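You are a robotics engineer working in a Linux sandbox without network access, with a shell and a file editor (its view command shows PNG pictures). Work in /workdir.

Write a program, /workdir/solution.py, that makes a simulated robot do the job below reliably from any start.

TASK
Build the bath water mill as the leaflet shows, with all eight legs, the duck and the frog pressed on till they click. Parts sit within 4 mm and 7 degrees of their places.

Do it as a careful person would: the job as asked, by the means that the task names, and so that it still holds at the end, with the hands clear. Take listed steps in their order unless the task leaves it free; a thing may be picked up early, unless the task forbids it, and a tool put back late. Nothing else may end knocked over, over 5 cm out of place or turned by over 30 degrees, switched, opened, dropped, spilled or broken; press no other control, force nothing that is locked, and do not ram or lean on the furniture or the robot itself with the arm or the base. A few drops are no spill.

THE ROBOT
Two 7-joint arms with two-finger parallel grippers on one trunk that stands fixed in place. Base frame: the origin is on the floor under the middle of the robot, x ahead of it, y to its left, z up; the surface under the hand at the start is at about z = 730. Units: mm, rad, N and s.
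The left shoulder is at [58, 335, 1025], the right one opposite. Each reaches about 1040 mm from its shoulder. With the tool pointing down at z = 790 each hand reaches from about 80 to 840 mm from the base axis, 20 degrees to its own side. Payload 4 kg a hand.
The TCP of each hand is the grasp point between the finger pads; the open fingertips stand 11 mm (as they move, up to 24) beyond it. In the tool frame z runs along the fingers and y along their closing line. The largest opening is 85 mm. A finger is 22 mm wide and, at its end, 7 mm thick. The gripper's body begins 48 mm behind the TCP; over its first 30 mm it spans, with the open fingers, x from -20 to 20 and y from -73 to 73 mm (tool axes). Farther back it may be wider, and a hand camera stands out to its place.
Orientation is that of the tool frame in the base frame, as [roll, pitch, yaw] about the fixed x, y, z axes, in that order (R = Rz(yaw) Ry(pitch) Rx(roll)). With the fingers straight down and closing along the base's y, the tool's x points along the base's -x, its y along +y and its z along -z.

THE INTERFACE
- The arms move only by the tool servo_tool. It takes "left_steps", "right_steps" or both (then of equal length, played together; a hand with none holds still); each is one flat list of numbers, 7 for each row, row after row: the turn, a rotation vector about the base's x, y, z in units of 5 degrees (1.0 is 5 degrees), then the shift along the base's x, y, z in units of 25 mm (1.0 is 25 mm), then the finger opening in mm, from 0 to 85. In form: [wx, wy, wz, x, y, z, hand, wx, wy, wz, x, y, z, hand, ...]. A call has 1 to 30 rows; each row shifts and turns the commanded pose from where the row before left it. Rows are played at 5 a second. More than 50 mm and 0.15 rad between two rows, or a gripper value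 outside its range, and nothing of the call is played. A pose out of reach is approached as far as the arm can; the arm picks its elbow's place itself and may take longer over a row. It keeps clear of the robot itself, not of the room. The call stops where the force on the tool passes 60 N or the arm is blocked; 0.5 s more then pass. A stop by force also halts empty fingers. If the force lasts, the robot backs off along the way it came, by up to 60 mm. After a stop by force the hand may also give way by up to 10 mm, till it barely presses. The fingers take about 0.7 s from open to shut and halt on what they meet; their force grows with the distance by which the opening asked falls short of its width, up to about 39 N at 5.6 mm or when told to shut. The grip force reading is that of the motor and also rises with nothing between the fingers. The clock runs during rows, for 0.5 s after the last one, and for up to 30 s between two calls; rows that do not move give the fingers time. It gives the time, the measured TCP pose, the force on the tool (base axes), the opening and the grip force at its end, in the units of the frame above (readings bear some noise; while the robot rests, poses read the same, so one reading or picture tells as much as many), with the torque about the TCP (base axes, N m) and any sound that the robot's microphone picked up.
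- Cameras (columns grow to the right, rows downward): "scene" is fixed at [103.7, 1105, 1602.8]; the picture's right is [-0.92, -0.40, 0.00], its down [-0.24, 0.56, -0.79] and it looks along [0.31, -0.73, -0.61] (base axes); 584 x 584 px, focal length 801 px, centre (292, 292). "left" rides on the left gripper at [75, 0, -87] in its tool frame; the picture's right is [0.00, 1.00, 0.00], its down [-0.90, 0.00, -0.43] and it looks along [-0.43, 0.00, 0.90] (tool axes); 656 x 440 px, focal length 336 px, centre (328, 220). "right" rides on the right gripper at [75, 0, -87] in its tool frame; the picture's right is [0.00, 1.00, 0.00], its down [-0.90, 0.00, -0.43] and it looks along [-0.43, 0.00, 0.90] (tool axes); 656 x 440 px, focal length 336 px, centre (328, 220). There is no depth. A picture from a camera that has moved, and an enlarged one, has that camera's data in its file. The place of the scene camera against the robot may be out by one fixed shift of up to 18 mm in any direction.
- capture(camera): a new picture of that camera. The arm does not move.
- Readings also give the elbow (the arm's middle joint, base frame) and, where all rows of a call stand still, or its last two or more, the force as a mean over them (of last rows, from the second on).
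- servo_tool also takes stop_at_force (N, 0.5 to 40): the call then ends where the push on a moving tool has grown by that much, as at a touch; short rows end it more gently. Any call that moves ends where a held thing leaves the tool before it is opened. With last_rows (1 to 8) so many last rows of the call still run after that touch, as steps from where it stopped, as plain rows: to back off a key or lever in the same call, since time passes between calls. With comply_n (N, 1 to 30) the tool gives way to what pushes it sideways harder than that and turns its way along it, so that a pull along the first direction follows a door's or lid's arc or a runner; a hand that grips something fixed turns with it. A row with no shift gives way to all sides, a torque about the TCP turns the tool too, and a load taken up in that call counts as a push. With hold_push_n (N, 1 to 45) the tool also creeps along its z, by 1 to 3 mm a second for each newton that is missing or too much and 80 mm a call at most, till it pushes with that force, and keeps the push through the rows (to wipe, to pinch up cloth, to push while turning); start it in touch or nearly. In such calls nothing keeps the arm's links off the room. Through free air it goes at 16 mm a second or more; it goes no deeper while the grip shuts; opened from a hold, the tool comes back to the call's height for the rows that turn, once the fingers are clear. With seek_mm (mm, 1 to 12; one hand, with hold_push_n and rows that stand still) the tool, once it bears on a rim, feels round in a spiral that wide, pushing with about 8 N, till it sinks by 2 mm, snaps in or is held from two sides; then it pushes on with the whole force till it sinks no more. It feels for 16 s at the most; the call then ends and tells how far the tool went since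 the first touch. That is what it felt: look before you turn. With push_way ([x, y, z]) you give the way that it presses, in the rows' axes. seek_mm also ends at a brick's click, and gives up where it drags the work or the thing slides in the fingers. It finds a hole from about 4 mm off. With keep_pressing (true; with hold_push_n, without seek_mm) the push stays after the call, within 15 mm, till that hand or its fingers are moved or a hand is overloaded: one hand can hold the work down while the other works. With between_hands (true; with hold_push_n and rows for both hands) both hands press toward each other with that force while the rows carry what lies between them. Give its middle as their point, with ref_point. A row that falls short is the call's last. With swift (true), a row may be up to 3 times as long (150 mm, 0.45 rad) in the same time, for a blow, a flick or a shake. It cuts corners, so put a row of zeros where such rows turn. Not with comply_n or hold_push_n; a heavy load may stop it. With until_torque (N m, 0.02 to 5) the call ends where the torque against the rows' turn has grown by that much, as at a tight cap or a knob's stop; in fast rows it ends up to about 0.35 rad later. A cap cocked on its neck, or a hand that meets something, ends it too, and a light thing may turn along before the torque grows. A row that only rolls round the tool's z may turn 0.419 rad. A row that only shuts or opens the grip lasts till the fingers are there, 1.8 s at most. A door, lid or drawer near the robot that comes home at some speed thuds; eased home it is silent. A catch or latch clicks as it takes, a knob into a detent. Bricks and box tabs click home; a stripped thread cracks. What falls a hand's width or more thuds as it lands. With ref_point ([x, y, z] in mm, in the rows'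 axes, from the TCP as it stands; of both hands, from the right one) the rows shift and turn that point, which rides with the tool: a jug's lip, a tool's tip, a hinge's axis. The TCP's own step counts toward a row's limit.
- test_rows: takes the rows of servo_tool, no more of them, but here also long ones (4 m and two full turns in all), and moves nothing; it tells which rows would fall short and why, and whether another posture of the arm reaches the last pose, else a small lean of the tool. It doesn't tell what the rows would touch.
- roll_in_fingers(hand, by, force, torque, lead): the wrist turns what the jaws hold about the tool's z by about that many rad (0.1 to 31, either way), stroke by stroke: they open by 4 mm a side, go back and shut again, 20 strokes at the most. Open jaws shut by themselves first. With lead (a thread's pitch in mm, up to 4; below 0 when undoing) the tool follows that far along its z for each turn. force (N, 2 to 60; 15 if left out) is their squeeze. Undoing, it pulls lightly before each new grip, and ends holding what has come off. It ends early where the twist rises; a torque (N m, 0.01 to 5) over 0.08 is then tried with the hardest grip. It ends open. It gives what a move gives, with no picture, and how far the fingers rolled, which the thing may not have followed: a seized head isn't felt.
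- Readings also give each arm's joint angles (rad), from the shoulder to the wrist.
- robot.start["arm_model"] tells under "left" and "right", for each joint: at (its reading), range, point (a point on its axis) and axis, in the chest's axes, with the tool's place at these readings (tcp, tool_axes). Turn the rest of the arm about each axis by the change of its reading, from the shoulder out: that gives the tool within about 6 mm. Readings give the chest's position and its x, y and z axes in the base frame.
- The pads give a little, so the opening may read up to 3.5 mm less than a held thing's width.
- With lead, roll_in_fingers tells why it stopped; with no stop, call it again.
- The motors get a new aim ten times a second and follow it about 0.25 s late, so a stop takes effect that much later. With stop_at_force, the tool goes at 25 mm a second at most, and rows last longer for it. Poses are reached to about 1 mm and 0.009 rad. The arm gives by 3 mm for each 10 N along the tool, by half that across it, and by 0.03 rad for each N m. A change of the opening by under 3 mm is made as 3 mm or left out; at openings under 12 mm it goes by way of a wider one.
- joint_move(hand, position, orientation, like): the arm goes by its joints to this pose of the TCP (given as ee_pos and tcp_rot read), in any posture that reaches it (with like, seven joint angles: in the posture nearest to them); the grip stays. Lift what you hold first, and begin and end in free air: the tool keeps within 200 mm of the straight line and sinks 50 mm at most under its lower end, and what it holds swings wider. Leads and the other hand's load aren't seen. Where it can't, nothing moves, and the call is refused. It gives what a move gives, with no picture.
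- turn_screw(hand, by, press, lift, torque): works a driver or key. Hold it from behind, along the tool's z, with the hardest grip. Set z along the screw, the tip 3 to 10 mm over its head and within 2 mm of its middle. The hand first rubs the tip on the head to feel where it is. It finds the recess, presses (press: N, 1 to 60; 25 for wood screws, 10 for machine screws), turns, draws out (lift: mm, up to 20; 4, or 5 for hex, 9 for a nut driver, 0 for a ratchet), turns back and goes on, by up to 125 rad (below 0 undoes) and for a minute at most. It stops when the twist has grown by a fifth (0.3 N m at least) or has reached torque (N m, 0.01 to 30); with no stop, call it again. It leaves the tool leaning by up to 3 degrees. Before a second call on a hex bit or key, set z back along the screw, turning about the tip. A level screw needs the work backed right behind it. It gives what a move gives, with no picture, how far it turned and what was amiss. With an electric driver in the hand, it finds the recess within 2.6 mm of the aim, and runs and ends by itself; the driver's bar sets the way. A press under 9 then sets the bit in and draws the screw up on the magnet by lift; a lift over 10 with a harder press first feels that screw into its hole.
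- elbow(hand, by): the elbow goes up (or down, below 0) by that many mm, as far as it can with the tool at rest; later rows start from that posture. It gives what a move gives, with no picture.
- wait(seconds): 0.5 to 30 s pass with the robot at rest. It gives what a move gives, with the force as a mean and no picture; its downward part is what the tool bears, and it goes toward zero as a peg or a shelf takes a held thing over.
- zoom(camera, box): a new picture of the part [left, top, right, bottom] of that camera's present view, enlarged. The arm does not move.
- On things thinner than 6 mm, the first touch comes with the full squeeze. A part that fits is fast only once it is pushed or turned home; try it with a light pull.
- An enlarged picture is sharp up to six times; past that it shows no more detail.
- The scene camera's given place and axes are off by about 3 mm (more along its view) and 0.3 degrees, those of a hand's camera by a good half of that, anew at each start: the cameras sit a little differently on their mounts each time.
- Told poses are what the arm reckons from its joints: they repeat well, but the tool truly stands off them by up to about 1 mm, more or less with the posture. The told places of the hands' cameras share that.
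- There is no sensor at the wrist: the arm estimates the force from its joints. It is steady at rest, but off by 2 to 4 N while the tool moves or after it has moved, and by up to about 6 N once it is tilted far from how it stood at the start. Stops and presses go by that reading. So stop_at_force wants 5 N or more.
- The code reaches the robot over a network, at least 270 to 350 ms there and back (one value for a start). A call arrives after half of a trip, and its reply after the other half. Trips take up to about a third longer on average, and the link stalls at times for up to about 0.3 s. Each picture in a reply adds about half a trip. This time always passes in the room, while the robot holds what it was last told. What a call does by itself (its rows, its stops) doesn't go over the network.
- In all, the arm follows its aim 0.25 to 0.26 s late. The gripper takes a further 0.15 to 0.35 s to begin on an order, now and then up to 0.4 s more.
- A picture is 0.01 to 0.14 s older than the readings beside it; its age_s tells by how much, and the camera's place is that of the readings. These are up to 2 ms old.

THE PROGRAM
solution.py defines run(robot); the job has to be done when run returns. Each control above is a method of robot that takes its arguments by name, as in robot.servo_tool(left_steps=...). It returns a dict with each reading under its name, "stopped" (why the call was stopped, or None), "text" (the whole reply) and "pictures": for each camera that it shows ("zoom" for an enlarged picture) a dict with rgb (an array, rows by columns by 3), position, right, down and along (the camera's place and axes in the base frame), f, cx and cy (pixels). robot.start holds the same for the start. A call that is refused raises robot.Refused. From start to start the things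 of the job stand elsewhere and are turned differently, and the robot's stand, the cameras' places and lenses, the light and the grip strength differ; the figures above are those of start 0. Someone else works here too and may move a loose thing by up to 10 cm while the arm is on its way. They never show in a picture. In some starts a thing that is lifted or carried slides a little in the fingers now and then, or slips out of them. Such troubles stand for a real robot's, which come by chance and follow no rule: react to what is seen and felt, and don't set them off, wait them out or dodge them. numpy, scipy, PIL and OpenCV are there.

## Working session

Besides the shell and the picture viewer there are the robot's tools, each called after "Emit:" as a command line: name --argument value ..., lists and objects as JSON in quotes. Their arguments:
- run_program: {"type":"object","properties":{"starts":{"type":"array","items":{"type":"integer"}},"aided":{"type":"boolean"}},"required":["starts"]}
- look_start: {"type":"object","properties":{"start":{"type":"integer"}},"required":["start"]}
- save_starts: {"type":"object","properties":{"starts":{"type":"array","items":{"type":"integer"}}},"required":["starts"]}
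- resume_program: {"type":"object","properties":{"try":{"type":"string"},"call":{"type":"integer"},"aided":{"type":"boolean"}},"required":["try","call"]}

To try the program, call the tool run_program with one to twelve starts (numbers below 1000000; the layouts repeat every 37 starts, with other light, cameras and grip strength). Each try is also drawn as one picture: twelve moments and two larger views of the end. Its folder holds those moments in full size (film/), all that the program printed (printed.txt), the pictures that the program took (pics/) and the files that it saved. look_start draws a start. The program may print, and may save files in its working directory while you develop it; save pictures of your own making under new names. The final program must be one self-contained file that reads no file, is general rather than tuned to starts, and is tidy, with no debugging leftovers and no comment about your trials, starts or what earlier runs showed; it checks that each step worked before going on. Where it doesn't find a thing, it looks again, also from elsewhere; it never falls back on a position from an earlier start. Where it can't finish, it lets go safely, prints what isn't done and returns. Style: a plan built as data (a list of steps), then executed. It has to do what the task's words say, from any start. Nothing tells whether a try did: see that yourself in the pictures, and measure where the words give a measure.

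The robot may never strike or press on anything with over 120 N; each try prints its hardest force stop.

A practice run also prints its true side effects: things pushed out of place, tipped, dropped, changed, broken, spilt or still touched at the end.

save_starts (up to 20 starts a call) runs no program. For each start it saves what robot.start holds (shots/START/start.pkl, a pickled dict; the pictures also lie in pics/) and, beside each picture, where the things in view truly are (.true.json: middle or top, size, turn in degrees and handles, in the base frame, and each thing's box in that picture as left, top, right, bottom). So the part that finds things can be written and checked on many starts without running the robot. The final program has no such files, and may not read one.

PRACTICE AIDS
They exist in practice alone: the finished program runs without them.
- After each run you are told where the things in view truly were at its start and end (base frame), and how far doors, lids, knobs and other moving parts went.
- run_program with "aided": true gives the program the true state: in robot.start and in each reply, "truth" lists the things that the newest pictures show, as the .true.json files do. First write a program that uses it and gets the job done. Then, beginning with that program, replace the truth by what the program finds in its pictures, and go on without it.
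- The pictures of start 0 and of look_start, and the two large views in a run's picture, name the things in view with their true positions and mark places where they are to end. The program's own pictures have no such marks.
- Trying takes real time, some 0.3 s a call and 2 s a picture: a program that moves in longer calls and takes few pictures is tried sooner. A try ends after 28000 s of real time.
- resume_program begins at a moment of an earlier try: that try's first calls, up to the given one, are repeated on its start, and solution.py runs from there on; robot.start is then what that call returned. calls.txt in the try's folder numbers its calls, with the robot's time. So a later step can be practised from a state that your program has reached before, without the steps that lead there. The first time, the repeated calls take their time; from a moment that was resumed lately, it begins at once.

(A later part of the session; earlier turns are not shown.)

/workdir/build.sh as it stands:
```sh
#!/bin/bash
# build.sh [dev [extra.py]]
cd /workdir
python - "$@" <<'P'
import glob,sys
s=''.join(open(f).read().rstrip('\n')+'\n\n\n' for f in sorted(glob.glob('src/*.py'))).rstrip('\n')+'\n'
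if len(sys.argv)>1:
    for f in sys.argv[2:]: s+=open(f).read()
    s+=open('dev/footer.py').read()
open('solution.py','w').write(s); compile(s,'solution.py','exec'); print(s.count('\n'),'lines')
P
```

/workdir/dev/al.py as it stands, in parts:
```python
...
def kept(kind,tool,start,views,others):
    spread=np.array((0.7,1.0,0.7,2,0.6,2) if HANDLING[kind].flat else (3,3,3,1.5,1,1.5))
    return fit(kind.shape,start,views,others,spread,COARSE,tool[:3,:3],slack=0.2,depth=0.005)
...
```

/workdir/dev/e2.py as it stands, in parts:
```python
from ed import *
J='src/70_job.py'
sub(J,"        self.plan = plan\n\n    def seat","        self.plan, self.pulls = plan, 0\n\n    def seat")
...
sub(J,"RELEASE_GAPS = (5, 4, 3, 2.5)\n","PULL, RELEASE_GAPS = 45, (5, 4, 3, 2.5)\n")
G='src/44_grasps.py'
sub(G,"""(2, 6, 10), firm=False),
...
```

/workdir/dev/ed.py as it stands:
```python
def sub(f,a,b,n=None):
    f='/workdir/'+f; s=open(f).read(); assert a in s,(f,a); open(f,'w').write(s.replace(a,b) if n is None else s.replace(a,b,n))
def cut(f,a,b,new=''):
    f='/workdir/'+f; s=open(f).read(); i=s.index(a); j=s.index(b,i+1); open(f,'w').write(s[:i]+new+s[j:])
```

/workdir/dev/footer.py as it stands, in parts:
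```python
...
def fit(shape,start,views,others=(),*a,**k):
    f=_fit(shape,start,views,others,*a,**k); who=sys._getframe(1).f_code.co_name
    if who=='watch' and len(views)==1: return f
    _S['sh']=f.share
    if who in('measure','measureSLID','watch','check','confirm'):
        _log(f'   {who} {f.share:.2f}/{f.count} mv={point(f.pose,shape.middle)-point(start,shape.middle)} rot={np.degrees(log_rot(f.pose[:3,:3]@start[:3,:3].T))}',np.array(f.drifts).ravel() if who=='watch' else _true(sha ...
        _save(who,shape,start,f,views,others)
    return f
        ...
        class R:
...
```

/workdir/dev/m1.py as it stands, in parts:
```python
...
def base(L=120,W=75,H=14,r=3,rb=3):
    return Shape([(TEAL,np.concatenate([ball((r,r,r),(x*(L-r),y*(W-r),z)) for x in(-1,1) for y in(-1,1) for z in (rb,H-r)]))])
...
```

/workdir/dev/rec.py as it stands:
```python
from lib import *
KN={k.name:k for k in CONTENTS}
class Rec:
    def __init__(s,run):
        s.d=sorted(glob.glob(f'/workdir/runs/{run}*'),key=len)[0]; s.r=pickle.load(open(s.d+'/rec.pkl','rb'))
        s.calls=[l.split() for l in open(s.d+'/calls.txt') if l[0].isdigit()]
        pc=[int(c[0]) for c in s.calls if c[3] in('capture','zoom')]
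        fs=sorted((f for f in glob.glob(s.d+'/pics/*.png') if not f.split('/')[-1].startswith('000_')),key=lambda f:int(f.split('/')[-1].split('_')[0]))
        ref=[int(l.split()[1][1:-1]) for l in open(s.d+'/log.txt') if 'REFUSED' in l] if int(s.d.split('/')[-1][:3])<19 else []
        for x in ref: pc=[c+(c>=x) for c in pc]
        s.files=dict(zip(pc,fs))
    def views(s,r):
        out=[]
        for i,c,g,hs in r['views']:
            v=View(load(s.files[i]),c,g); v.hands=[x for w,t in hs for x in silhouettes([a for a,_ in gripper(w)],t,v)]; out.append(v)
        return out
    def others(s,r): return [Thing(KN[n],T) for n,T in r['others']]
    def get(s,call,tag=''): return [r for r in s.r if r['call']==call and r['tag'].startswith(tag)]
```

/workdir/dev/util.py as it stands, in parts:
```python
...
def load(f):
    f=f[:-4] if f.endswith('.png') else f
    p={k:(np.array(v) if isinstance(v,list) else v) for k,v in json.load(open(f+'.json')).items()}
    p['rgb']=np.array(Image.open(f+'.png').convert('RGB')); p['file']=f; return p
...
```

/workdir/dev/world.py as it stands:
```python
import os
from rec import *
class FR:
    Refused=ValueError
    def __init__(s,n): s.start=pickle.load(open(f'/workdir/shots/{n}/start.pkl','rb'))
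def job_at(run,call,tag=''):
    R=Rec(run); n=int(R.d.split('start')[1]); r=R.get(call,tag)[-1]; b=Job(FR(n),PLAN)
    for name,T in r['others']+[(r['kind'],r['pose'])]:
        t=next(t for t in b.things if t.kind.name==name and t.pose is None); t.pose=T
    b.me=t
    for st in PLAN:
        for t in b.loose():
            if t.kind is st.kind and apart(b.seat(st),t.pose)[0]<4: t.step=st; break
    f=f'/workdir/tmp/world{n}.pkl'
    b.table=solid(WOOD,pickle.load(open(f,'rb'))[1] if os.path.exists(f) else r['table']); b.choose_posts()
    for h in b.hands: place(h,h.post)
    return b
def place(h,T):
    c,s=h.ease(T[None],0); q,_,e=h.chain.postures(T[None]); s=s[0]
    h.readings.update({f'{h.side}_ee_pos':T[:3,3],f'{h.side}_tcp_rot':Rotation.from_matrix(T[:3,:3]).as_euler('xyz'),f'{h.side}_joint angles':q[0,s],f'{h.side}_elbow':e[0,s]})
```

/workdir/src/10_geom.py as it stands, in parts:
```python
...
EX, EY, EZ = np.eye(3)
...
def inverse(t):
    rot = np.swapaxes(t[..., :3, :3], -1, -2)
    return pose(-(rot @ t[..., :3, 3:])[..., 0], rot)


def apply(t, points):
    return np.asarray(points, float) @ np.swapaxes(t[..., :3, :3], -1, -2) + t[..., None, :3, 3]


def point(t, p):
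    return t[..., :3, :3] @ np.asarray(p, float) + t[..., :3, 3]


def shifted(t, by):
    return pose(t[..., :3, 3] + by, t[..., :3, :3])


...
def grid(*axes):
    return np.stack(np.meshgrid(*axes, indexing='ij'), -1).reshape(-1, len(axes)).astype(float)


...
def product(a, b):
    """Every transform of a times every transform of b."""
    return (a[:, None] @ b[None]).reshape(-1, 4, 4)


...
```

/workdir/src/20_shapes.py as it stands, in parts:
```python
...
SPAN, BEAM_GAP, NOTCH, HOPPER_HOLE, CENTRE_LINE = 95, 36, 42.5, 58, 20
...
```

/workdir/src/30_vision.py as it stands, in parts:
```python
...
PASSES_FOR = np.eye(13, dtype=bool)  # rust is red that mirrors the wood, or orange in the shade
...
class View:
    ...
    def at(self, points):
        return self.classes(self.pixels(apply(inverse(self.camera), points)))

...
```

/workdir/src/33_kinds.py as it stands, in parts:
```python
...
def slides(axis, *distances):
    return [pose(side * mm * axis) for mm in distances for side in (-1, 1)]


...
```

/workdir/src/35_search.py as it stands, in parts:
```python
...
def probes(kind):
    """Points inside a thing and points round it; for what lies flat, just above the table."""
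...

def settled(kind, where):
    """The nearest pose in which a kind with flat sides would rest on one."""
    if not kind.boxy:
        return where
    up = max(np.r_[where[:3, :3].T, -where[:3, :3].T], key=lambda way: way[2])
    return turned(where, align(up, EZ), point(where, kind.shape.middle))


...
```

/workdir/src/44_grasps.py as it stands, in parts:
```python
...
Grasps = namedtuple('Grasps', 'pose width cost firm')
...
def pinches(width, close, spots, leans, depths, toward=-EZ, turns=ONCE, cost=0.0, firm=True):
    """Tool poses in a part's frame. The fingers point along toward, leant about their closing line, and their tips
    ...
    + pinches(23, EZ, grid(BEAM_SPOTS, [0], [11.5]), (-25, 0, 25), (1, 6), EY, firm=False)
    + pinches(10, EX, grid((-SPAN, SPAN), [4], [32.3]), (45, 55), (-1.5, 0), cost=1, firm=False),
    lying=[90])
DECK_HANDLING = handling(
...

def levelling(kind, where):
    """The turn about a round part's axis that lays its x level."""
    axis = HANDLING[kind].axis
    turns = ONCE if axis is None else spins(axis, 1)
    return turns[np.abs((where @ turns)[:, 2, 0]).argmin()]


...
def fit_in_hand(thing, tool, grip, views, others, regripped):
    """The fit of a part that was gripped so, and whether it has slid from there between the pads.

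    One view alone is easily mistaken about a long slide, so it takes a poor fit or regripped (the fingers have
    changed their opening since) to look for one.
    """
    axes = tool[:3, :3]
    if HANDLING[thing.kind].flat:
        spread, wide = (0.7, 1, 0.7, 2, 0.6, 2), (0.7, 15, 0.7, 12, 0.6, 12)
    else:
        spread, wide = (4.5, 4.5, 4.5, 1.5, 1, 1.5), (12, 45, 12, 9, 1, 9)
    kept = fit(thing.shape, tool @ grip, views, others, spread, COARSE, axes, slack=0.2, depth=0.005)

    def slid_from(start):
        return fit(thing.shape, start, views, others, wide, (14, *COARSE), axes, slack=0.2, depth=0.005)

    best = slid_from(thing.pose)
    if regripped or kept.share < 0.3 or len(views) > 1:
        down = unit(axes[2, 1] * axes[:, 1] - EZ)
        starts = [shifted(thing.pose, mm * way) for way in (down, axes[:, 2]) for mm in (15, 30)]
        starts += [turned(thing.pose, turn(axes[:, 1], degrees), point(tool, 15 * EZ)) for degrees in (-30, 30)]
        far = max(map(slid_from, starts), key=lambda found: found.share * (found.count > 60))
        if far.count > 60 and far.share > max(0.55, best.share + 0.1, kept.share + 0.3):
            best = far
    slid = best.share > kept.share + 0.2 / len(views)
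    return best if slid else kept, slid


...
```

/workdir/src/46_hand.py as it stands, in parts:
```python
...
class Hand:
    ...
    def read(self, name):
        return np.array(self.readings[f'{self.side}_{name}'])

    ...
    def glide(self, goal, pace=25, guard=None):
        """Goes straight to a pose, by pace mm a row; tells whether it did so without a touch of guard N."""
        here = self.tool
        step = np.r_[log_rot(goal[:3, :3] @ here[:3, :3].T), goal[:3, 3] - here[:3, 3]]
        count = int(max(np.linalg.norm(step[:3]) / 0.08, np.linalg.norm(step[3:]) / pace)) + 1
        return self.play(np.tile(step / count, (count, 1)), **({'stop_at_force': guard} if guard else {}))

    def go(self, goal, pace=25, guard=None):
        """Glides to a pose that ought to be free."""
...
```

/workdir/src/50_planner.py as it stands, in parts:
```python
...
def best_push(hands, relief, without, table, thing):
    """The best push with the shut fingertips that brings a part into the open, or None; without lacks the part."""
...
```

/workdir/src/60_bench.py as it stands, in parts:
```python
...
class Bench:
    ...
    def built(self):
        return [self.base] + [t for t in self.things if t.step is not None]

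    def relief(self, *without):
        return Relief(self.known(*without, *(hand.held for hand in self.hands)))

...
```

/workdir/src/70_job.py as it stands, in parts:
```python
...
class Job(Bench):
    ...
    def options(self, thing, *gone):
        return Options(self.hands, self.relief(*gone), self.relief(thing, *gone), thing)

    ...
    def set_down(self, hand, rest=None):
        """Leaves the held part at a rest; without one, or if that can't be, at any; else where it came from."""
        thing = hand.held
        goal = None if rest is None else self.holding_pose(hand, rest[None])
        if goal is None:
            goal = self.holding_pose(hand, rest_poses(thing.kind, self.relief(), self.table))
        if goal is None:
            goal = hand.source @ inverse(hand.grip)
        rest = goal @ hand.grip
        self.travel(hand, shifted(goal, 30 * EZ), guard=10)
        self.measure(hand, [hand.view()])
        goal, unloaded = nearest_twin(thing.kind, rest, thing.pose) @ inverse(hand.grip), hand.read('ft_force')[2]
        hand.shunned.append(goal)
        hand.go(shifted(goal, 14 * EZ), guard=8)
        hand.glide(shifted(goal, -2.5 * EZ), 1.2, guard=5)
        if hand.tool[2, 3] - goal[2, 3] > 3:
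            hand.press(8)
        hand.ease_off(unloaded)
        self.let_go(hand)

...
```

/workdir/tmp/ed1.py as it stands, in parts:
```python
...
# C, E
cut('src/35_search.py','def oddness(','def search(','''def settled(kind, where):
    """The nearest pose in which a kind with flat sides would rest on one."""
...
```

View /workdir/tmp/a.png

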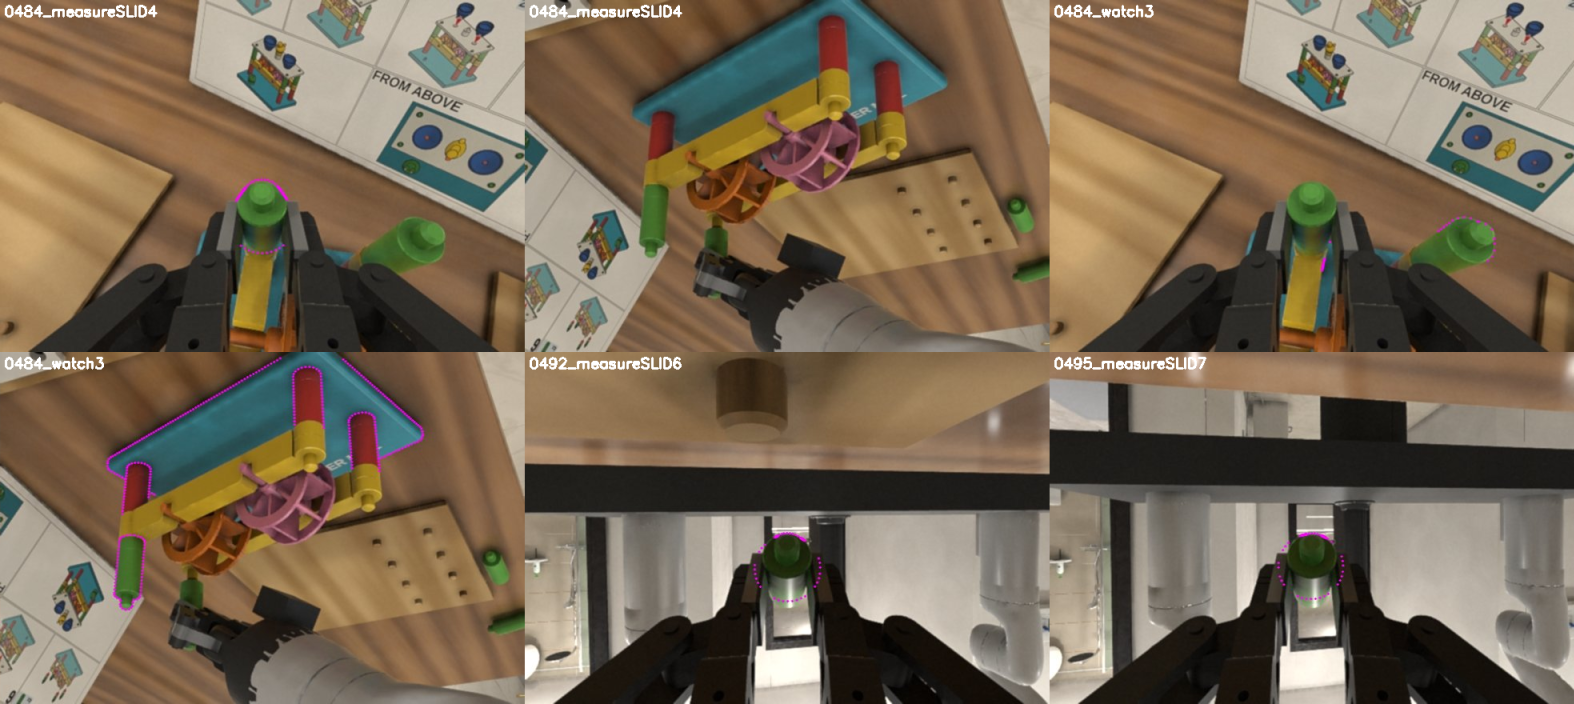

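```bash
cd /workdir/dev; cat > sl.py <<'E'
from rec import *
import re
for d in sorted(glob.glob('/workdir/runs/0*')):
    if int(d.split('/')[-1][:3])<16 or not os.path.exists(d+'/rec.pkl'): continue
    L=[l for l in open(d+'/log.txt') if 'measureSLID' in l]
    if not L: continue
    try: R=Rec(d.split('/')[-1])
    except Exception as e: continue
    last=None
    for r in R.r:
        if r['tag']!='measureSLID': continue
        k=KN[r['kind']]; mm=np.linalg.norm(point(r['pose'],k.shape.middle)-point(r['start'],k.shape.middle))
        if mm<6 or (last and r['call']-last<30): continue
        last=r['call']
        try: V=R.views(r)
        except Exception as e: print('x',d); continue
        f=lambda T:[int(np.sum(PASSES_FOR[v.at(apply(T,probes(k)[0])),k.shape.colour])) for v in V]
        l=[x for x in L if f"c{r['call']}]" in x]
        print(d.split('/')[-1],r['call'],r['kind'],round(mm),'kept',f(r['start']),'new',f(r['pose']),re.sub(' +',' ',l[0][l[0].index('SLID')+4:].strip())[:130] if l else '')
E
sed -i '1i import os' sl.py; python sl.py
```

```text
016_start0 763 duck 9 kept [42] new [45] 0.44/114 mv=[-6.7 6.5 -1. ] rot=[-9.3 -4.1 -1.6]
016_start20 931 green leg 9 kept [46] new [50] 0.84/111 mv=[ 4.4 3.7 -6.5] rot=[ 1.3 -2.2 0. ] true[mill leg] d=[ 5.7 5.1 -6. ] tilt=21 yaw=-10.0
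016_start26 212 red leg 7 kept [43] new [45] 0.79/90 mv=[ 5.4 -0.9 -4.2] rot=[-0.6 -1.6 0.1] true[mill leg] d=[ 5.3 -0.8 -3.9] tilt=90 yaw=69.0
016_start3 461 green leg 6 kept [42] new [40] 0.70/74 mv=[-5.8 0.1 2.2] rot=[ 0.4 2.1 -0.3] true[mill leg] d=[-5.7 -0.8 1.4] tilt=90 yaw=81.0
019_start45 178 red leg 8 kept [47] new [50] 0.88/107 mv=[-0.3 -0. -8.4] rot=[ 9.5 -0.8 -1.3] true[mill leg] d=[-0.1 -1.1 -3.4] tilt=79 yaw=179.0
019_start45 439 orange wheel 34 kept [31] new [47] 0.74/90 mv=[ 2. 15.1 -30.5] rot=[-1.1 0.3 -0.2] true[le wheel] d=[-0. 0.3 -1.3] tilt=38 yaw=-96.0
022_start55 588 green leg 10 kept [49] new [47] 0.79/112 mv=[ 7.9 5. -3.8] rot=[ 13.6 -21.9 0.2] true[mill leg] d=[ 7.6 5.3 -3.9] tilt=90 yaw=125.0
024_start76 653 hopper 11 kept [49] new [45] 0.65/49 mv=[ 0.8 -0.9 11. ] rot=[-1.5 -3.1 0. ] true[l hopper] d=[ 0.8 -0.5 10.1] tilt=0 yaw=1.0
024_start82 140 red leg 10 kept [48] new [48] 0.87/93 mv=[-2.7 0.1 -9.9] rot=[ 0.6 11.1 0.4] true[mill leg] d=[-0.7 0.3 -1.2] tilt=101 yaw=43.0
024_start86 62 red leg 15 kept [30, 17] new [26, 32] 0.75/121 mv=[ 0. 0. -15.] rot=[0.9 0.9 0. ] true[mill leg] d=[-0.5 -0.5 0.2] tilt=1 yaw=174.0
026_start88 408 green leg 10 kept [40] new [49] 0.74/112 mv=[-8.6 4.7 -2.6] rot=[12.6 13.7 0. ] true[mill leg] d=[-5.9 2.4 -3.3] tilt=90 yaw=-133.0
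027_start119 219 red leg 7 kept [41] new [50] 0.86/91 mv=[ 1.1 -2.1 -6.3] rot=[ -9.3 -16.2 -0.1] true[mill leg] d=[ 1.5 -1.6 -5.9] tilt=90 yaw=-120.0
027_start98 763 hopper 6 kept [48] new [47] 0.75/50 mv=[-4.3 3. -3.4] rot=[ 4.3 7.4 -0. ] true[l hopper] d=[-4.4 3.3 -3.5] tilt=0 yaw=-74.0
027_start98 926 duck 19 kept [28, 31] new [41, 49] 0.85/242 mv=[ 3. 7.6 -17.1] rot=[ 0.4 -4.9 -15.4]
030_start35 499 green leg 7 kept [46, 45] new [46, 50] 0.74/169 mv=[-0.2 6.6 -0.6] rot=[ 2.3 -0.7 0. ] true[mill leg] d=[-1.1 6.4 -0.5] tilt=1 yaw=37.0
033_start71 484 green leg 27 kept [40, 19] new [45, 3] 0.78/92 mv=[-6. -2.6 25.8] rot=[ 13.5 -29.1 0.3] true[mill leg] d=[-5.8 -2.3 23.9] tilt=1 yaw=-155.0
033_start71 526 green leg 7 kept [41] new [44] 0.57/70 mv=[-7.2 -1.5 -0.4] rot=[-0.3 2.2 -0.1] true[mill leg] d=[17.3 2.1 -7.6] tilt=120 yaw=35.0
033_start71 570 green leg 8 kept [42] new [44] 0.63/68 mv=[-8.1 -1.9 -1.1] rot=[-0.4 2.4 -0.2] true[mill leg] d=[16.3 1.7 -8.2] tilt=119 yaw=34.0
033_start71 630 green leg 6 kept [40] new [44] 0.75/92 mv=[-5.9 -1.5 -0.9] rot=[-0.5 3.1 -0. ] true[mill leg] d=[18.9 2.8 -8.8] tilt=121 yaw=33.0
033_start72 1000 hopper 10 kept [46] new [48] 0.66/94 mv=[ 0.2 -0.5 -10.3] rot=[-7.4 18.2 -0.2] true[l hopper] d=[2.7 0.9 0.6] tilt=41 yaw=-58.0
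033_start73 1009 green leg 10 kept [50] new [50] 0.72/111 mv=[ 3.2 -8.6 -2.7] rot=[-16. -5.5 0. ] true[mill leg] d=[ 2.2 -6.5 -2.7] tilt=90 yaw=-161.0
```

```bash
cd /workdir/dev; python - <<'E'
from ed import *
sub('src/44_grasps.py',"""        if far.count > 60 and far.share > max(0.55, best.share + 0.1, kept.share + 0.3):
            best = far
""","""        if far.count > 60 and far.share > max(0.55, best.share + 0.1, kept.share + 0.3):
            best = max(best, far, key=lambda found: filled(thing.kind, found.pose, views))
""")
sub('src/35_search.py','''def settled(kind, where):''','''def filled(kind, where, views):
    """At how many of its inner points the views see a thing's colour."""
    spots = apply(where, probes(kind)[0])
    return sum(np.sum(PASSES_FOR[v.at(spots), kind.shape.colour]) for v in views)


def settled(kind, where):''')
sub('src/70_job.py',"""        hand.go(shifted(goal, 14 * EZ), guard=8)
        hand.glide(shifted(goal, -2.5 * EZ), 1.2, guard=5)
""","""        if hand.glide(shifted(goal, 14 * EZ), guard=8):
            hand.glide(shifted(goal, -2.5 * EZ), 1.2, guard=5)
""")
E
for s in 27 69 70 72 73; do echo == $s; grep -E "DROP|^Step|Stopped|MOVE push" ../runs/033_start$s/log.txt | cut -c1-150 | uniq -c | tail -8; done; ls ../runs/033_start27 | grep -v '^f0'
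```

```text
== 27
      1 [864 c453] DROP green leg 0.81 [518.2 127.5 875.3] local [128.2  43.9 145.6]
      1 Step 5: the green leg was dropped.
      1 Step 5: no loose green leg is known.
     13 Step 5: no way to take a green leg.
      1 Stopped: the green leg would not go on.
== 69
      1 [460 c259] DROP beam 0.48 [584.2 314.8 838.1] local [   9.9 -132.9  107.7]
      1 Step 3: the beam was dropped.
      1 Step 3: the beam is not where it was.
      1 [826 c415] DROP beam 0.76 [564.7 173.5 870.5] local [ 10.    9.3 140.6]
      1 Step 3: the beam was dropped.
     22 Step 3: no way to take a beam.
      1 Stopped: the beam would not go on.
== 70
      1 [152 c57] DROP red leg 0.85 [585.  130.3 806.6] local [30.  52.7 76.7]
      1 Step 2: the red leg was dropped.
      1 [820 c370] DROP beam 0.77 [577.7 114.9 889.7] local [ 24.2  36.3 159.8]
      1 Step 3: the beam was dropped.
      1 [1021 c445] DROP beam 0.48 [561.3  71.9 856.2] local [ 10.5  -7.6 126.3]
      1 Step 3: the beam was dropped.
     22 Step 3: no way to take a beam.
      1 Stopped: the beam would not go on.
== 72
      2 Step 8: the frog is not where it was.
      1 Step 8: no loose frog is known.
      1 Step 8: the frog is not where it was.
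      1 Step 8: no loose frog is known.
      3 Step 8: the frog is not where it was.
      1 Step 8: no loose frog is known.
      2 Step 8: the frog is not where it was.
      1 Stopped: the frog would not go on.
== 73
      1 [3021 c1436] DROP duck 0.56 [628.5 165.4 918.6] local [ -77.7 -101.2  188.8]
      1 Step 8: the duck was dropped.
      1 [3154 c1491] MOVE push duck
      1 [3218 c1516] MOVE push duck
      1 [3277 c1538] MOVE push duck
      1 [3335 c1563] MOVE push duck
     18 Step 8: no way to take a duck.
      1 Stopped: the duck would not go on.
calls.txt
f1008_inspectgre2.jpg
f1014_inspecthop3.jpg
f1017_confirm4.jpg
f1017_confirmhop5.jpg
f1026_measure6.jpg
f1029_measure7.jpg
f1043_inspectgre8.jpg
f1049_inspecthop9.jpg
f1052_confirm0.jpg
f1052_confirmhop1.jpg
f1061_measure2.jpg
f1064_measure3.jpg
f1080_inspectgre4.jpg
f1086_inspecthop5.jpg
f1089_confirm6.jpg
f1089_confirmhop7.jpg
f1098_measure8.jpg
f1101_measure9.jpg
f1117_inspectgre0.jpg
f1123_inspecthop1.jpg
f1126_confirm2.jpg
f1126_confirmhop3.jpg
f1135_measure4.jpg
f1138_measure5.jpg
f1153_inspectgre6.jpg
f1161_inspecthop7.jpg
f1164_confirm8.jpg
f1164_confirmhop9.jpg
f1173_measure0.jpg
f1176_measure1.jpg
f1190_inspectgre2.jpg
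f1196_inspecthop3.jpg
f1199_confirm4.jpg
f1199_confirmhop5.jpg
f1208_measure6.jpg
f1211_measure7.jpg
f1226_inspectgre8.jpg
f1271_inspectgre9.jpg
f1316_inspectgre0.jpg
f1361_inspectgre1.jpg
f1406_inspectgre2.jpg
f1451_inspectgre3.jpg
f1496_inspectgre4.jpg
f1541_inspectgre5.jpg
f1586_inspectgre6.jpg
f1631_inspectgre7.jpg
f1676_inspectgre8.jpg
f1721_inspectgre9.jpg
f1766_inspectgre0.jpg
film
film.png
log.txt
pics
printed.txt
rec.pkl
solution.py
states.pkl
```

```bash
cd /workdir/dev; l() { ls ../runs/033_start$1/f*inspect$2* | tail -1 | sed -E 's/.*f([0-9]+)_.*/\1/'; }; python - <<'E'
import glob,cv2,numpy as np
rows=[]
for s,t in ((27,'gre'),(69,'bea'),(70,'bea'),(73,'duc'),(72,'fro')):
    fs=sorted(glob.glob(f'/workdir/runs/033_start{s}/f*inspect{t}*.jpg')); f=fs[-1]; print(f)
    im=cv2.imread(f); cv2.putText(im,f'{s} '+f.split('/')[-1],(5,20),0,.6,(255,255,255),2); rows.append(cv2.resize(im,(900,302)))
rows.append(rows[0]*0)
cv2.imwrite('/workdir/tmp/a.png',np.vstack([np.hstack(rows[i:i+2]) for i in (0,2,4)]))
E
```

```text
/workdir/runs/033_start27/f1766_inspectgre0.jpg
/workdir/runs/033_start69/f1536_inspectbea1.jpg
/workdir/runs/033_start70/f1574_inspectbea8.jpg
/workdir/runs/033_start73/f2380_inspectduc0.jpg
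/workdir/runs/033_start72/f3573_inspectfro7.jpg
```

View /workdir/tmp/a.png

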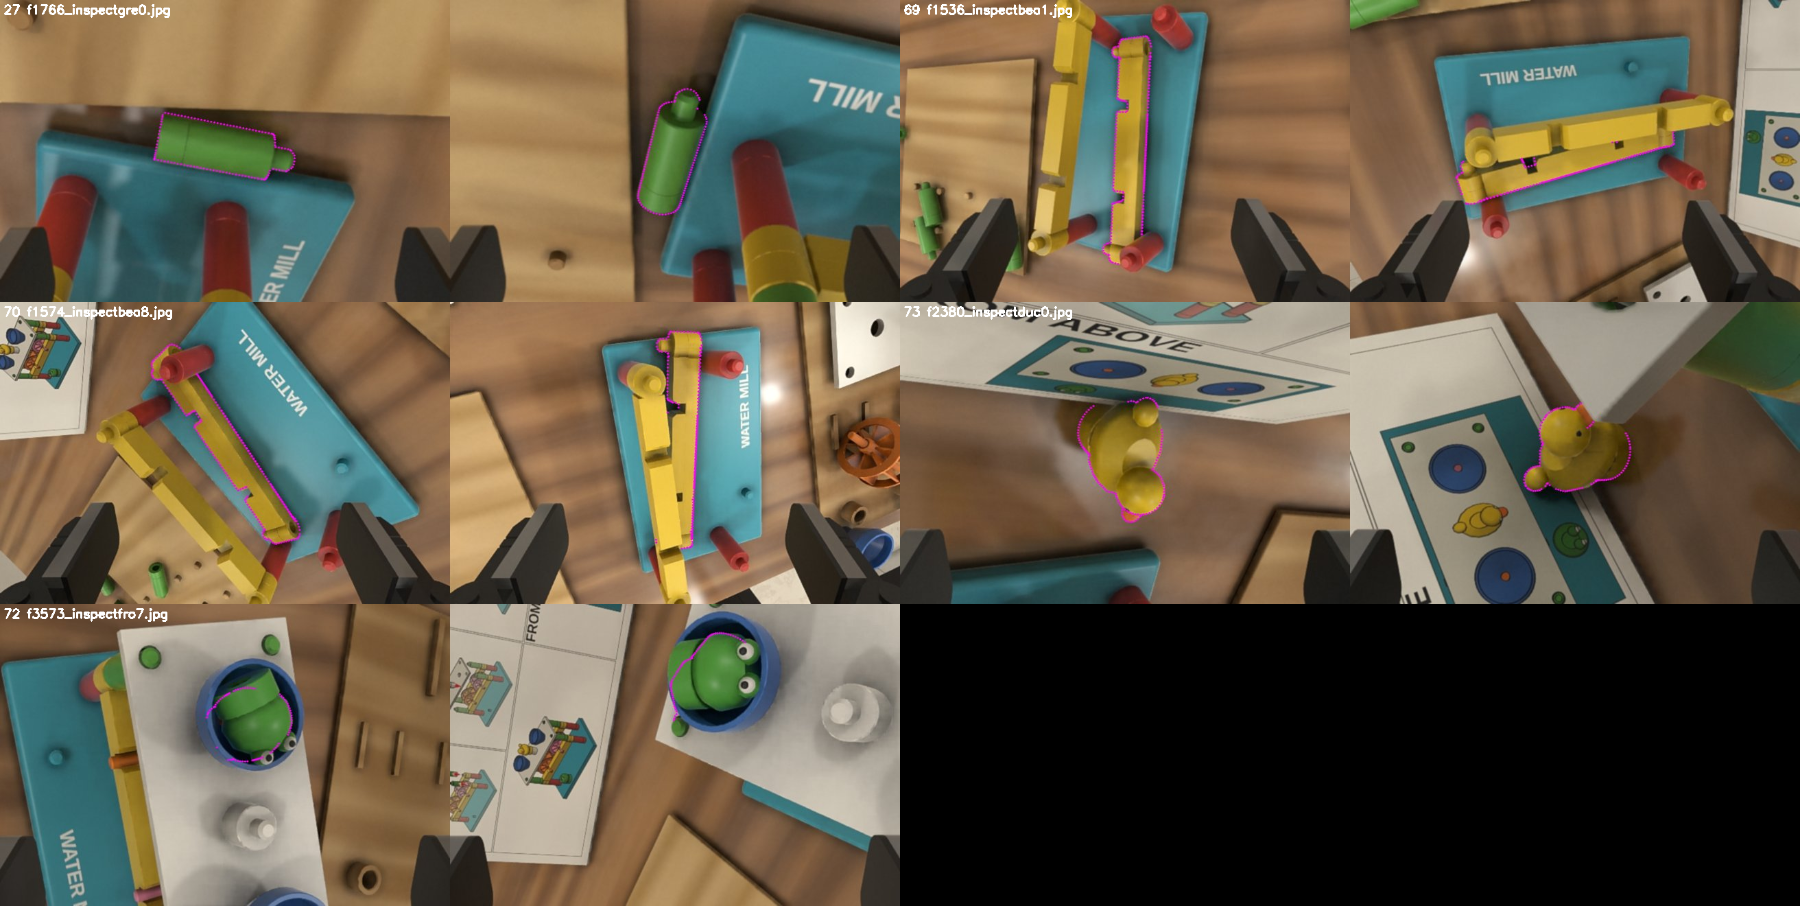

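```bash
cd /workdir/dev; cat > sw.py <<'E'
import os,re
from rec import *
for d in sorted(glob.glob('/workdir/runs/0*')):
    if int(d.split('/')[-1][:3])<15 or not os.path.exists(d+'/rec.pkl'): continue
    L=open(d+'/log.txt').read().split('\n')
    if not any('slipped' in l for l in L): continue
    R=pickle.load(open(d+'/rec.pkl','rb')); call=0; t=0; mv=None
    for i,l in enumerate(L):
        m=re.match(r'\[(\d+) c(\d+)\]',l)
        if m: t,call=map(int,m.groups())
        if 'MOVE' in l: mv=l
        if 'slipped' in l:
            k=l.split('the ')[1].split(' slipped')[0]
            r=[r for r in R if r['call']>call and r['tag'].startswith('confirm') and r['kind']==k]
            r0=[r for r in R if r['call']<=call and r['tag'].startswith('confirm') and r['kind']==k]
            def loc(r):
                B=dict(r['others'])['base']; return point(inverse(B),point(r['pose'],KN[k].shape.middle)).round(), round(r['pose'][2,2],1)
            print(d.split('/')[-1],k,'from',loc(r0[-1]),'to',loc(r[0]) if r else None,'rest' if 'rest None' not in mv else '', 'w'+mv.split(' w')[-1].split()[0], 'BUILT' if any('is built' in x for x in L) else 'FAIL')
E
python sw.py; cat ../runs/028_start3[2-6]/printed.txt | grep -E "Step|built|Stop" | uniq -c
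```

```text
015_start15 beam from (array([-37., 315.,  27.]), np.float64(1.0)) to (array([-30., 300.,  27.]), np.float64(1.0))  w18 BUILT
015_start17 hopper from (array([ 69., 249.,  31.]), np.float64(1.0)) to (array([ 24., 202.,  33.]), np.float64(1.0))  w54 BUILT
016_start20 red leg from (array([409.,  43.,  17.]), np.float64(0.0)) to (array([241., 102.,  11.]), np.float64(0.0))  w21 FAIL
016_start20 pink wheel from (array([-327.,  -61.,   43.]), np.float64(1.0)) to (array([   7., -194.,   36.]), np.float64(0.1))  w36 FAIL
016_start25 hopper from (array([ 47., 168.,  17.]), np.float64(0.4)) to (array([ 68., 130.,  17.]), np.float64(0.4)) rest w54 FAIL
016_start25 beam from (array([ 229., -431.,   19.]), np.float64(1.0)) to (array([ -10., -326.,   27.]), np.float64(1.0))  w18 FAIL
016_start3 frog from (array([ 435., -183.,   20.]), np.float64(1.0)) to (array([246., -70.,  28.]), np.float64(1.0))  w34 BUILT
016_start3 duck from (array([-207.,  -65.,   32.]), np.float64(1.0)) to (array([265., -96.,  16.]), np.float64(0.1))  w32 BUILT
019_start14 red leg from (array([-150.,  403.,   15.]), np.float64(-0.0)) to (array([-152.,  469.,   12.]), np.float64(-0.0))  w21 BUILT
019_start14 green leg from (array([-111.,  282.,   20.]), np.float64(0.0)) to (array([-144.,   87.,   11.]), np.float64(0.0))  w21 BUILT
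019_start20 red leg from (array([317.,  28.,  38.]), np.float64(1.0)) to (array([290.,  76.,  15.]), np.float64(0.2))  w21 BUILT
019_start25 beam from (array([ -12., -323.,   25.]), np.float64(1.0)) to (array([  19., -265.,   28.]), np.float64(1.0))  w18 FAIL
019_start39 green leg from (array([-26., 180.,  18.]), np.float64(-0.0)) to (array([-21., 184.,  17.]), np.float64(-0.0))  w21 BUILT
019_start45 red leg from (array([-200.,  141.,   20.]), np.float64(0.0)) to (array([43., 18., 25.]), np.float64(-0.0))  w21 BUILT
022_start37 duck from (array([299., 327.,  17.]), np.float64(-0.3)) to (array([322., 346.,  17.]), np.float64(0.1)) rest w40 BUILT
022_start37 duck from (array([322., 346.,  17.]), np.float64(0.1)) to (array([   9., -220.,   25.]), np.float64(0.1)) rest w44 BUILT
023_start42 red leg from (array([ -61., -257.,   18.]), np.float64(0.0)) to (array([-60.,   7.,  47.]), np.float64(1.0))  w21 BUILT
024_start86 red leg from (array([-263.,  -26.,   18.]), np.float64(0.0)) to (array([95., 56., 48.]), np.float64(1.0))  w21 BUILT
027_start113 red leg from (array([-19., 372.,  17.]), np.float64(0.0)) to (array([ 60., 434.,  13.]), np.float64(-0.2)) rest w21 BUILT
027_start113 duck from (array([-30., 237.,  31.]), np.float64(1.0)) to (array([ 11., 142.,  23.]), np.float64(1.0))  w32 BUILT
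030_start35 duck from (array([ -62., -172.,   35.]), np.float64(1.0)) to (array([ -52., -182.,   34.]), np.float64(1.0))  w32 BUILT
030_start36 beam from (array([-114., -306.,   26.]), np.float64(1.0)) to (array([-118., -305.,   25.]), np.float64(1.0))  w18 BUILT
031_start36 hopper from (array([  47., -329.,   24.]), np.float64(0.4)) to (array([  59., -269.,   25.]), np.float64(0.5))  w54 BUILT
033_start101 red leg from (array([465., -13.,  10.]), np.float64(0.0)) to (array([261.,  72.,  17.]), np.float64(0.0))  w21 BUILT
033_start101 red leg from (array([410., 222.,  10.]), np.float64(0.0)) to (array([36., 31., 25.]), np.float64(0.0))  w21 BUILT
033_start102 green leg from (array([-130.,  289.,    9.]), np.float64(-0.0)) to (array([ 65., 250.,  18.]), np.float64(-0.0)) rest w61 FAIL
033_start66 beam from (array([140., 239.,  18.]), np.float64(-0.0)) to (array([143., 241.,  18.]), np.float64(-0.1)) rest w10 BUILT
033_start66 beam from (array([143., 240.,  18.]), np.float64(0.0)) to (array([118., 319.,  20.]), np.float64(0.1)) rest w10 BUILT
033_start68 beam from (array([321., -46.,  27.]), np.float64(1.0)) to (array([300.,  16.,  31.]), np.float64(1.0))  w18 BUILT
033_start68 beam from (array([358., -37.,  17.]), np.float64(0.0)) to (array([362., -35.,  18.]), np.float64(0.0)) rest w10 BUILT
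033_start68 green leg from (array([488.,  97.,  12.]), np.float64(0.0)) to (array([215.,  63.,  18.]), np.float64(-0.0))  w21 BUILT
033_start71 red leg from (array([   1., -333.,   38.]), np.float64(1.0)) to (array([-105.,  -30.,   46.]), np.float64(1.0))  w21 FAIL
033_start73 beam from (array([ -86., -242.,   17.]), np.float64(-0.0)) to (array([ -88., -244.,   17.]), np.float64(-0.0)) rest w10 FAIL
033_start73 beam from (array([ -88., -244.,   17.]), np.float64(-0.0)) to (array([ -67., -400.,   17.]), np.float64(0.0)) rest w10 FAIL
033_start73 beam from (array([ -67., -400.,   17.]), np.float64(0.0)) to (array([-170., -358.,   24.]), np.float64(1.0)) rest w10 FAIL
      1 Step 2: the red leg slipped out.
      1 Step 2: the red leg has moved.
      1 The mill is built.
      1 Step 5: the green leg slipped out.
      1 The mill is built.
      1 Step 5: the green leg has moved.
      1 Step 5: the green leg is not where it was.
      1 Step 8: the frog slipped out.
      1 Step 8: the frog is not where it was.
      1 The mill is built.
      1 Step 2: the red leg slipped out.
      1 Step 2: the fingers met something by the red leg.
      1 Step 6: the deck slipped out.
      1 Step 8: the left hand fell short.
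      1 Step 8: the frog is not held fit for its seat.
      7 Step 8: the duck is not held fit for its seat.
      1 The mill is built.
      1 Step 4: the pink wheel has moved.
      1 Step 4: the pink wheel is not where it was.
      1 Step 7: the left arm was stopped: stopped (left hand): the held thing left the tool; the commanded pose is now the measured one.
      1 Step 7: the hopper slipped out.
      4 Step 7: the hopper is not where it was.
      1 Stopped: the hopper would not go on.
```

```bash
cd /workdir; ./build.sh; cd dev; cat lib.py | head -20; sed -i "s/n=int(R.d.split('start')\[1\]);/n=int(R.d.split('start')[1])%37;/; s/b.table=solid(WOOD,pickle.load(open(f,'rb'))\[1\] if os.path.exists(f) else r\['table'\])/b.table=solid(WOOD,r['table'] if r.get('table') is not None else pickle.load(open(f,'rb'))[1])/" world.py
cat > cs.py <<'E'
from world import *
import time,sys
CASES={'27':('033_start27',1766,'inspectgre'),'69':('033_start69',1536,'inspectbea'),'70':('033_start70',1574,'inspectbea'),'73':('033_start73',2380,'inspectduc')}
def case(k):
    b=job_at(*CASES[k])
    for t in b.built()[1:]: t.clicked=t.step.clicks
    return b
if __name__=='__main__':
  for k in sys.argv[1:]:
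    b=case(k); t=b.me; t0=time.time(); print(k,t.kind.name,t.middle,point(inverse(b.base.pose),t.middle),'base',b.base.middle,len(b.built()))
    o=b.options(t); print('  picks',np.isfinite(o.picks).sum(),o.picks.min())
    p=best_push(b.hands,b.relief(),b.relief(t),b.table,t); print('  push',p and (p.cost,p.way),time.time()-t0)
    for u in b.built()[1:]:
        if not u.clicked: print('   without',u.kind.name,b.options(t,u).picks.min())
E
python cs.py 27 69 70 73; grep -E "MOVE|pushed|inspect-refine duck" ../runs/033_start73/log.txt | sed -n '/c14[3-9][0-9]\]/,$p' | head -16 | cut -c1-200
```

```text
2046 lines
import sys,time; sys.path.insert(0,'/workdir/dev')
from util import *
for f in sorted(glob.glob('/workdir/src/*.py')): exec(compile(open(f).read(),f,'exec'))
np.set_printoptions(suppress=True,precision=2,linewidth=180)
PAL=np.array([(90,90,90),(90,60,40),(190,160,110),(255,0,0),(255,130,220),(255,130,0),(255,255,0),(0,220,0),(0,200,200),(0,0,255),(255,255,255),(0,0,0),(60,0,90)],'u1')
def mkview(p,gain,mount,w=85):
    tool=camera_of(p)@inverse(MOUNT); v=View(p,tool@mount,gain); return v
def survey_views(s):
    d=sorted(glob.glob(f'/workdir/runs/0[12][3569]_start{s}/rec.pkl'))[-1][:-7]; out=[]
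    for h in('left','right'):
        fs=sorted(glob.glob(d+f'pics/0[0-9][0-9]_{h}.png'))[:10]; p0=load(fs[0]); g,m=wood_gain([load(f) for f in fs[1:]]),camera_mount(p0)
        out+=[mkview(load(f),g,m) for f in fs[1:]]
    return out,[]
def draw(v,items,lab=False,others=()):
    im=(PAL[v.label[1:-1,1:-1]] if lab else np.clip(v.rgb,0,255).astype('u1')).copy()
    for sh,T in items:
        l,n,c=outline(sh,T,v,v.covers(others))
        for u in v.pixels(l): cv2.circle(im,(int(u[0]*16),int(u[1]*16)),12,(255,0,255),-1,cv2.LINE_AA,4)
    return im
def tile(ims,cols,out='/workdir/tmp/a.png',w=None):
27 green leg [567.6  116.7  739.78] [130.54  -8.06   9.49] base [530.91  -8.82 745.67] 12
  picks 0 inf
  push None 0.7599000930786133
   without orange wheel inf
   without pink wheel inf
   without beam inf
   without beam inf
69 beam [559.26 164.36 756.98] [13.32 19.78 25.79] base [575.21 182.08 746.2 ] 6
  picks 0 inf
  push None 1.252044916152954
   without beam 0.15133173956231064
70 beam [570.55 105.77 756.81] [16.83 26.95 27.81] base [551.03  80.66 744.1 ] 6
  picks 0 inf
  push None 0.935408353805542
   without beam 0.02435574079993428
73 duck [757.98  50.28 754.92] [-188.89   32.7    25.35] base [566.33  54.47 744.57] 17
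  picks 0 inf
  push None 2.116262912750244
   without deck inf
   without orange wheel inf
   without pink wheel inf
   without beam inf
   without beam inf
   without hopper inf
   without hopper inf
[3154 c1491]    inspect-refine duck 0.90/224 mv=[-0.3 -1.  -1.7] turn=0 z=[-0.01, 0.0, 1.0] 
[3154 c1491] MOVE push duck
[3195 c1505]    pushed [739.1 102.6 754.7]
[3218 c1516]    inspect-refine duck 0.92/194 mv=[  5.5 -12.4   0. ] turn=17 z=[-0.01, 0.0, 1.0] 
[3218 c1516] MOVE push duck
[3258 c1529]    pushed [744.6  38.3 754.7]
[3277 c1538]    inspect-refine duck 0.94/247 mv=[1.8 6.4 0.7] turn=6 z=[-0.01, -0.0, 1.0] 
[3277 c1538] MOVE push duck
[3313 c1553]    pushed [732.8  95.7 755.4]
[3335 c1563]    inspect-refine duck 0.93/207 mv=[ 7.6 -7.2 -0.2] turn=14 z=[-0.0, 0.01, 1.0] 
[3335 c1563] MOVE push duck
[3376 c1577]    pushed [753.4  39.9 755.1]
[3393 c1587]    inspect-refine duck 0.87/260 mv=[ 4.7 10.7  0.7] turn=16 z=[-0.01, -0.0, 1.0] 
[3518 c1633]    inspect-refine duck 0.90/244 mv=[-0.7 -1.1 -0.1] turn=1 z=[-0.01, -0.0, 1.0] 
[3644 c1680]    inspect-refine duck 0.87/225 mv=[ 0.5 -0.9 -0.3] turn=1 z=[-0.01, -0.0, 1.0] 
[3769 c1727]    inspect-refine duck 0.85/243 mv=[-0.2 -0.8 -1. ] turn=1 z=[-0.01, -0.0, 1.0] 
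```

```bash
cd /workdir; cp -r src old/src_ctx10a; cd dev; python - <<'E'
from ed import *
# D: notch grasp
sub('src/44_grasps.py',"""    + pinches(10, EX, grid((-SPAN, SPAN), [4], [32.3]), (45, 55), (-1.5, 0), cost=1, firm=False),
""","""    + pinches(73, EX, grid([0], [-9], [23]), (35, 45, 55), (4.5, 5.5), firm=False)
    + pinches(10, EX, grid((-SPAN, SPAN), [4], [32.3]), (45, 55), (-1.5, 0), cost=6, firm=False),
""")
# A: nudged grasps
sub('src/44_grasps.py','''def levelling(kind, where):''','''def nudged(grasps):
    """The grasps with the pads a little to either side; they serve to get a part out of a tight place."""
    width, cost = np.repeat(grasps.width, 2), np.repeat(grasps.cost, 2)
    return Grasps(product(grasps.pose, np.array(slides(EX, 5))), width, cost, np.zeros(len(cost), bool))


def levelling(kind, where):''')
E
cat > bm.py <<'E'
from fs import *
E
cat fs.py | head -20
```

```text
from world import *
bases=pickle.load(open('/workdir/tmp/bases.pkl','rb'))
def mill(n,at,yaw,upto=15):
    b=Job(FR(n),PLAN); b.base.pose=pose((*at[:2],TABLE),turn(EZ,yaw))
    for st in PLAN[:upto]:
        t=next(t for t in b.things if t.kind is st.kind and t.pose is None); t.pose=b.seat(st); t.step=st
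    b.table=solid(WOOD,np.array([(x,y,z) for x in(300,1000) for y in(-800,800) for z in(0,3000)],float)); b.choose_posts()
    for h in b.hands: place(h,h.post)
    return b
if __name__=='__main__':
    cases=[(n,)+v for n,v in bases.items()]+[(27,(x,y),yaw) for x in(585,600,620) for y,yaw in((-12,85),(60,95),(100,90),(0,60))]
    for n,at,yaw in cases:
        b=mill(n,at,yaw); G=HANDLING[FROG].grasps; st=PLAN[15]
        c=np.where(G.firm,grasp_costs(b.hands,b.relief(),b.seat(st)[None],ONCE,G)[0],np.inf)[:,0]
        h,k=np.unravel_index(c.argmin(),c.shape); T=b.seat(st)@G.pose[k]
        print(n,at[:2],yaw,'best',c.min().round(2),'n',np.isfinite(c).sum(),'lean',angle(T[:3,2],-EZ).round(),'clr',b.relief().clearance(T[None],hand_skin(34,4)),'ease',b.hands[h].ease(T[None])[0])
```

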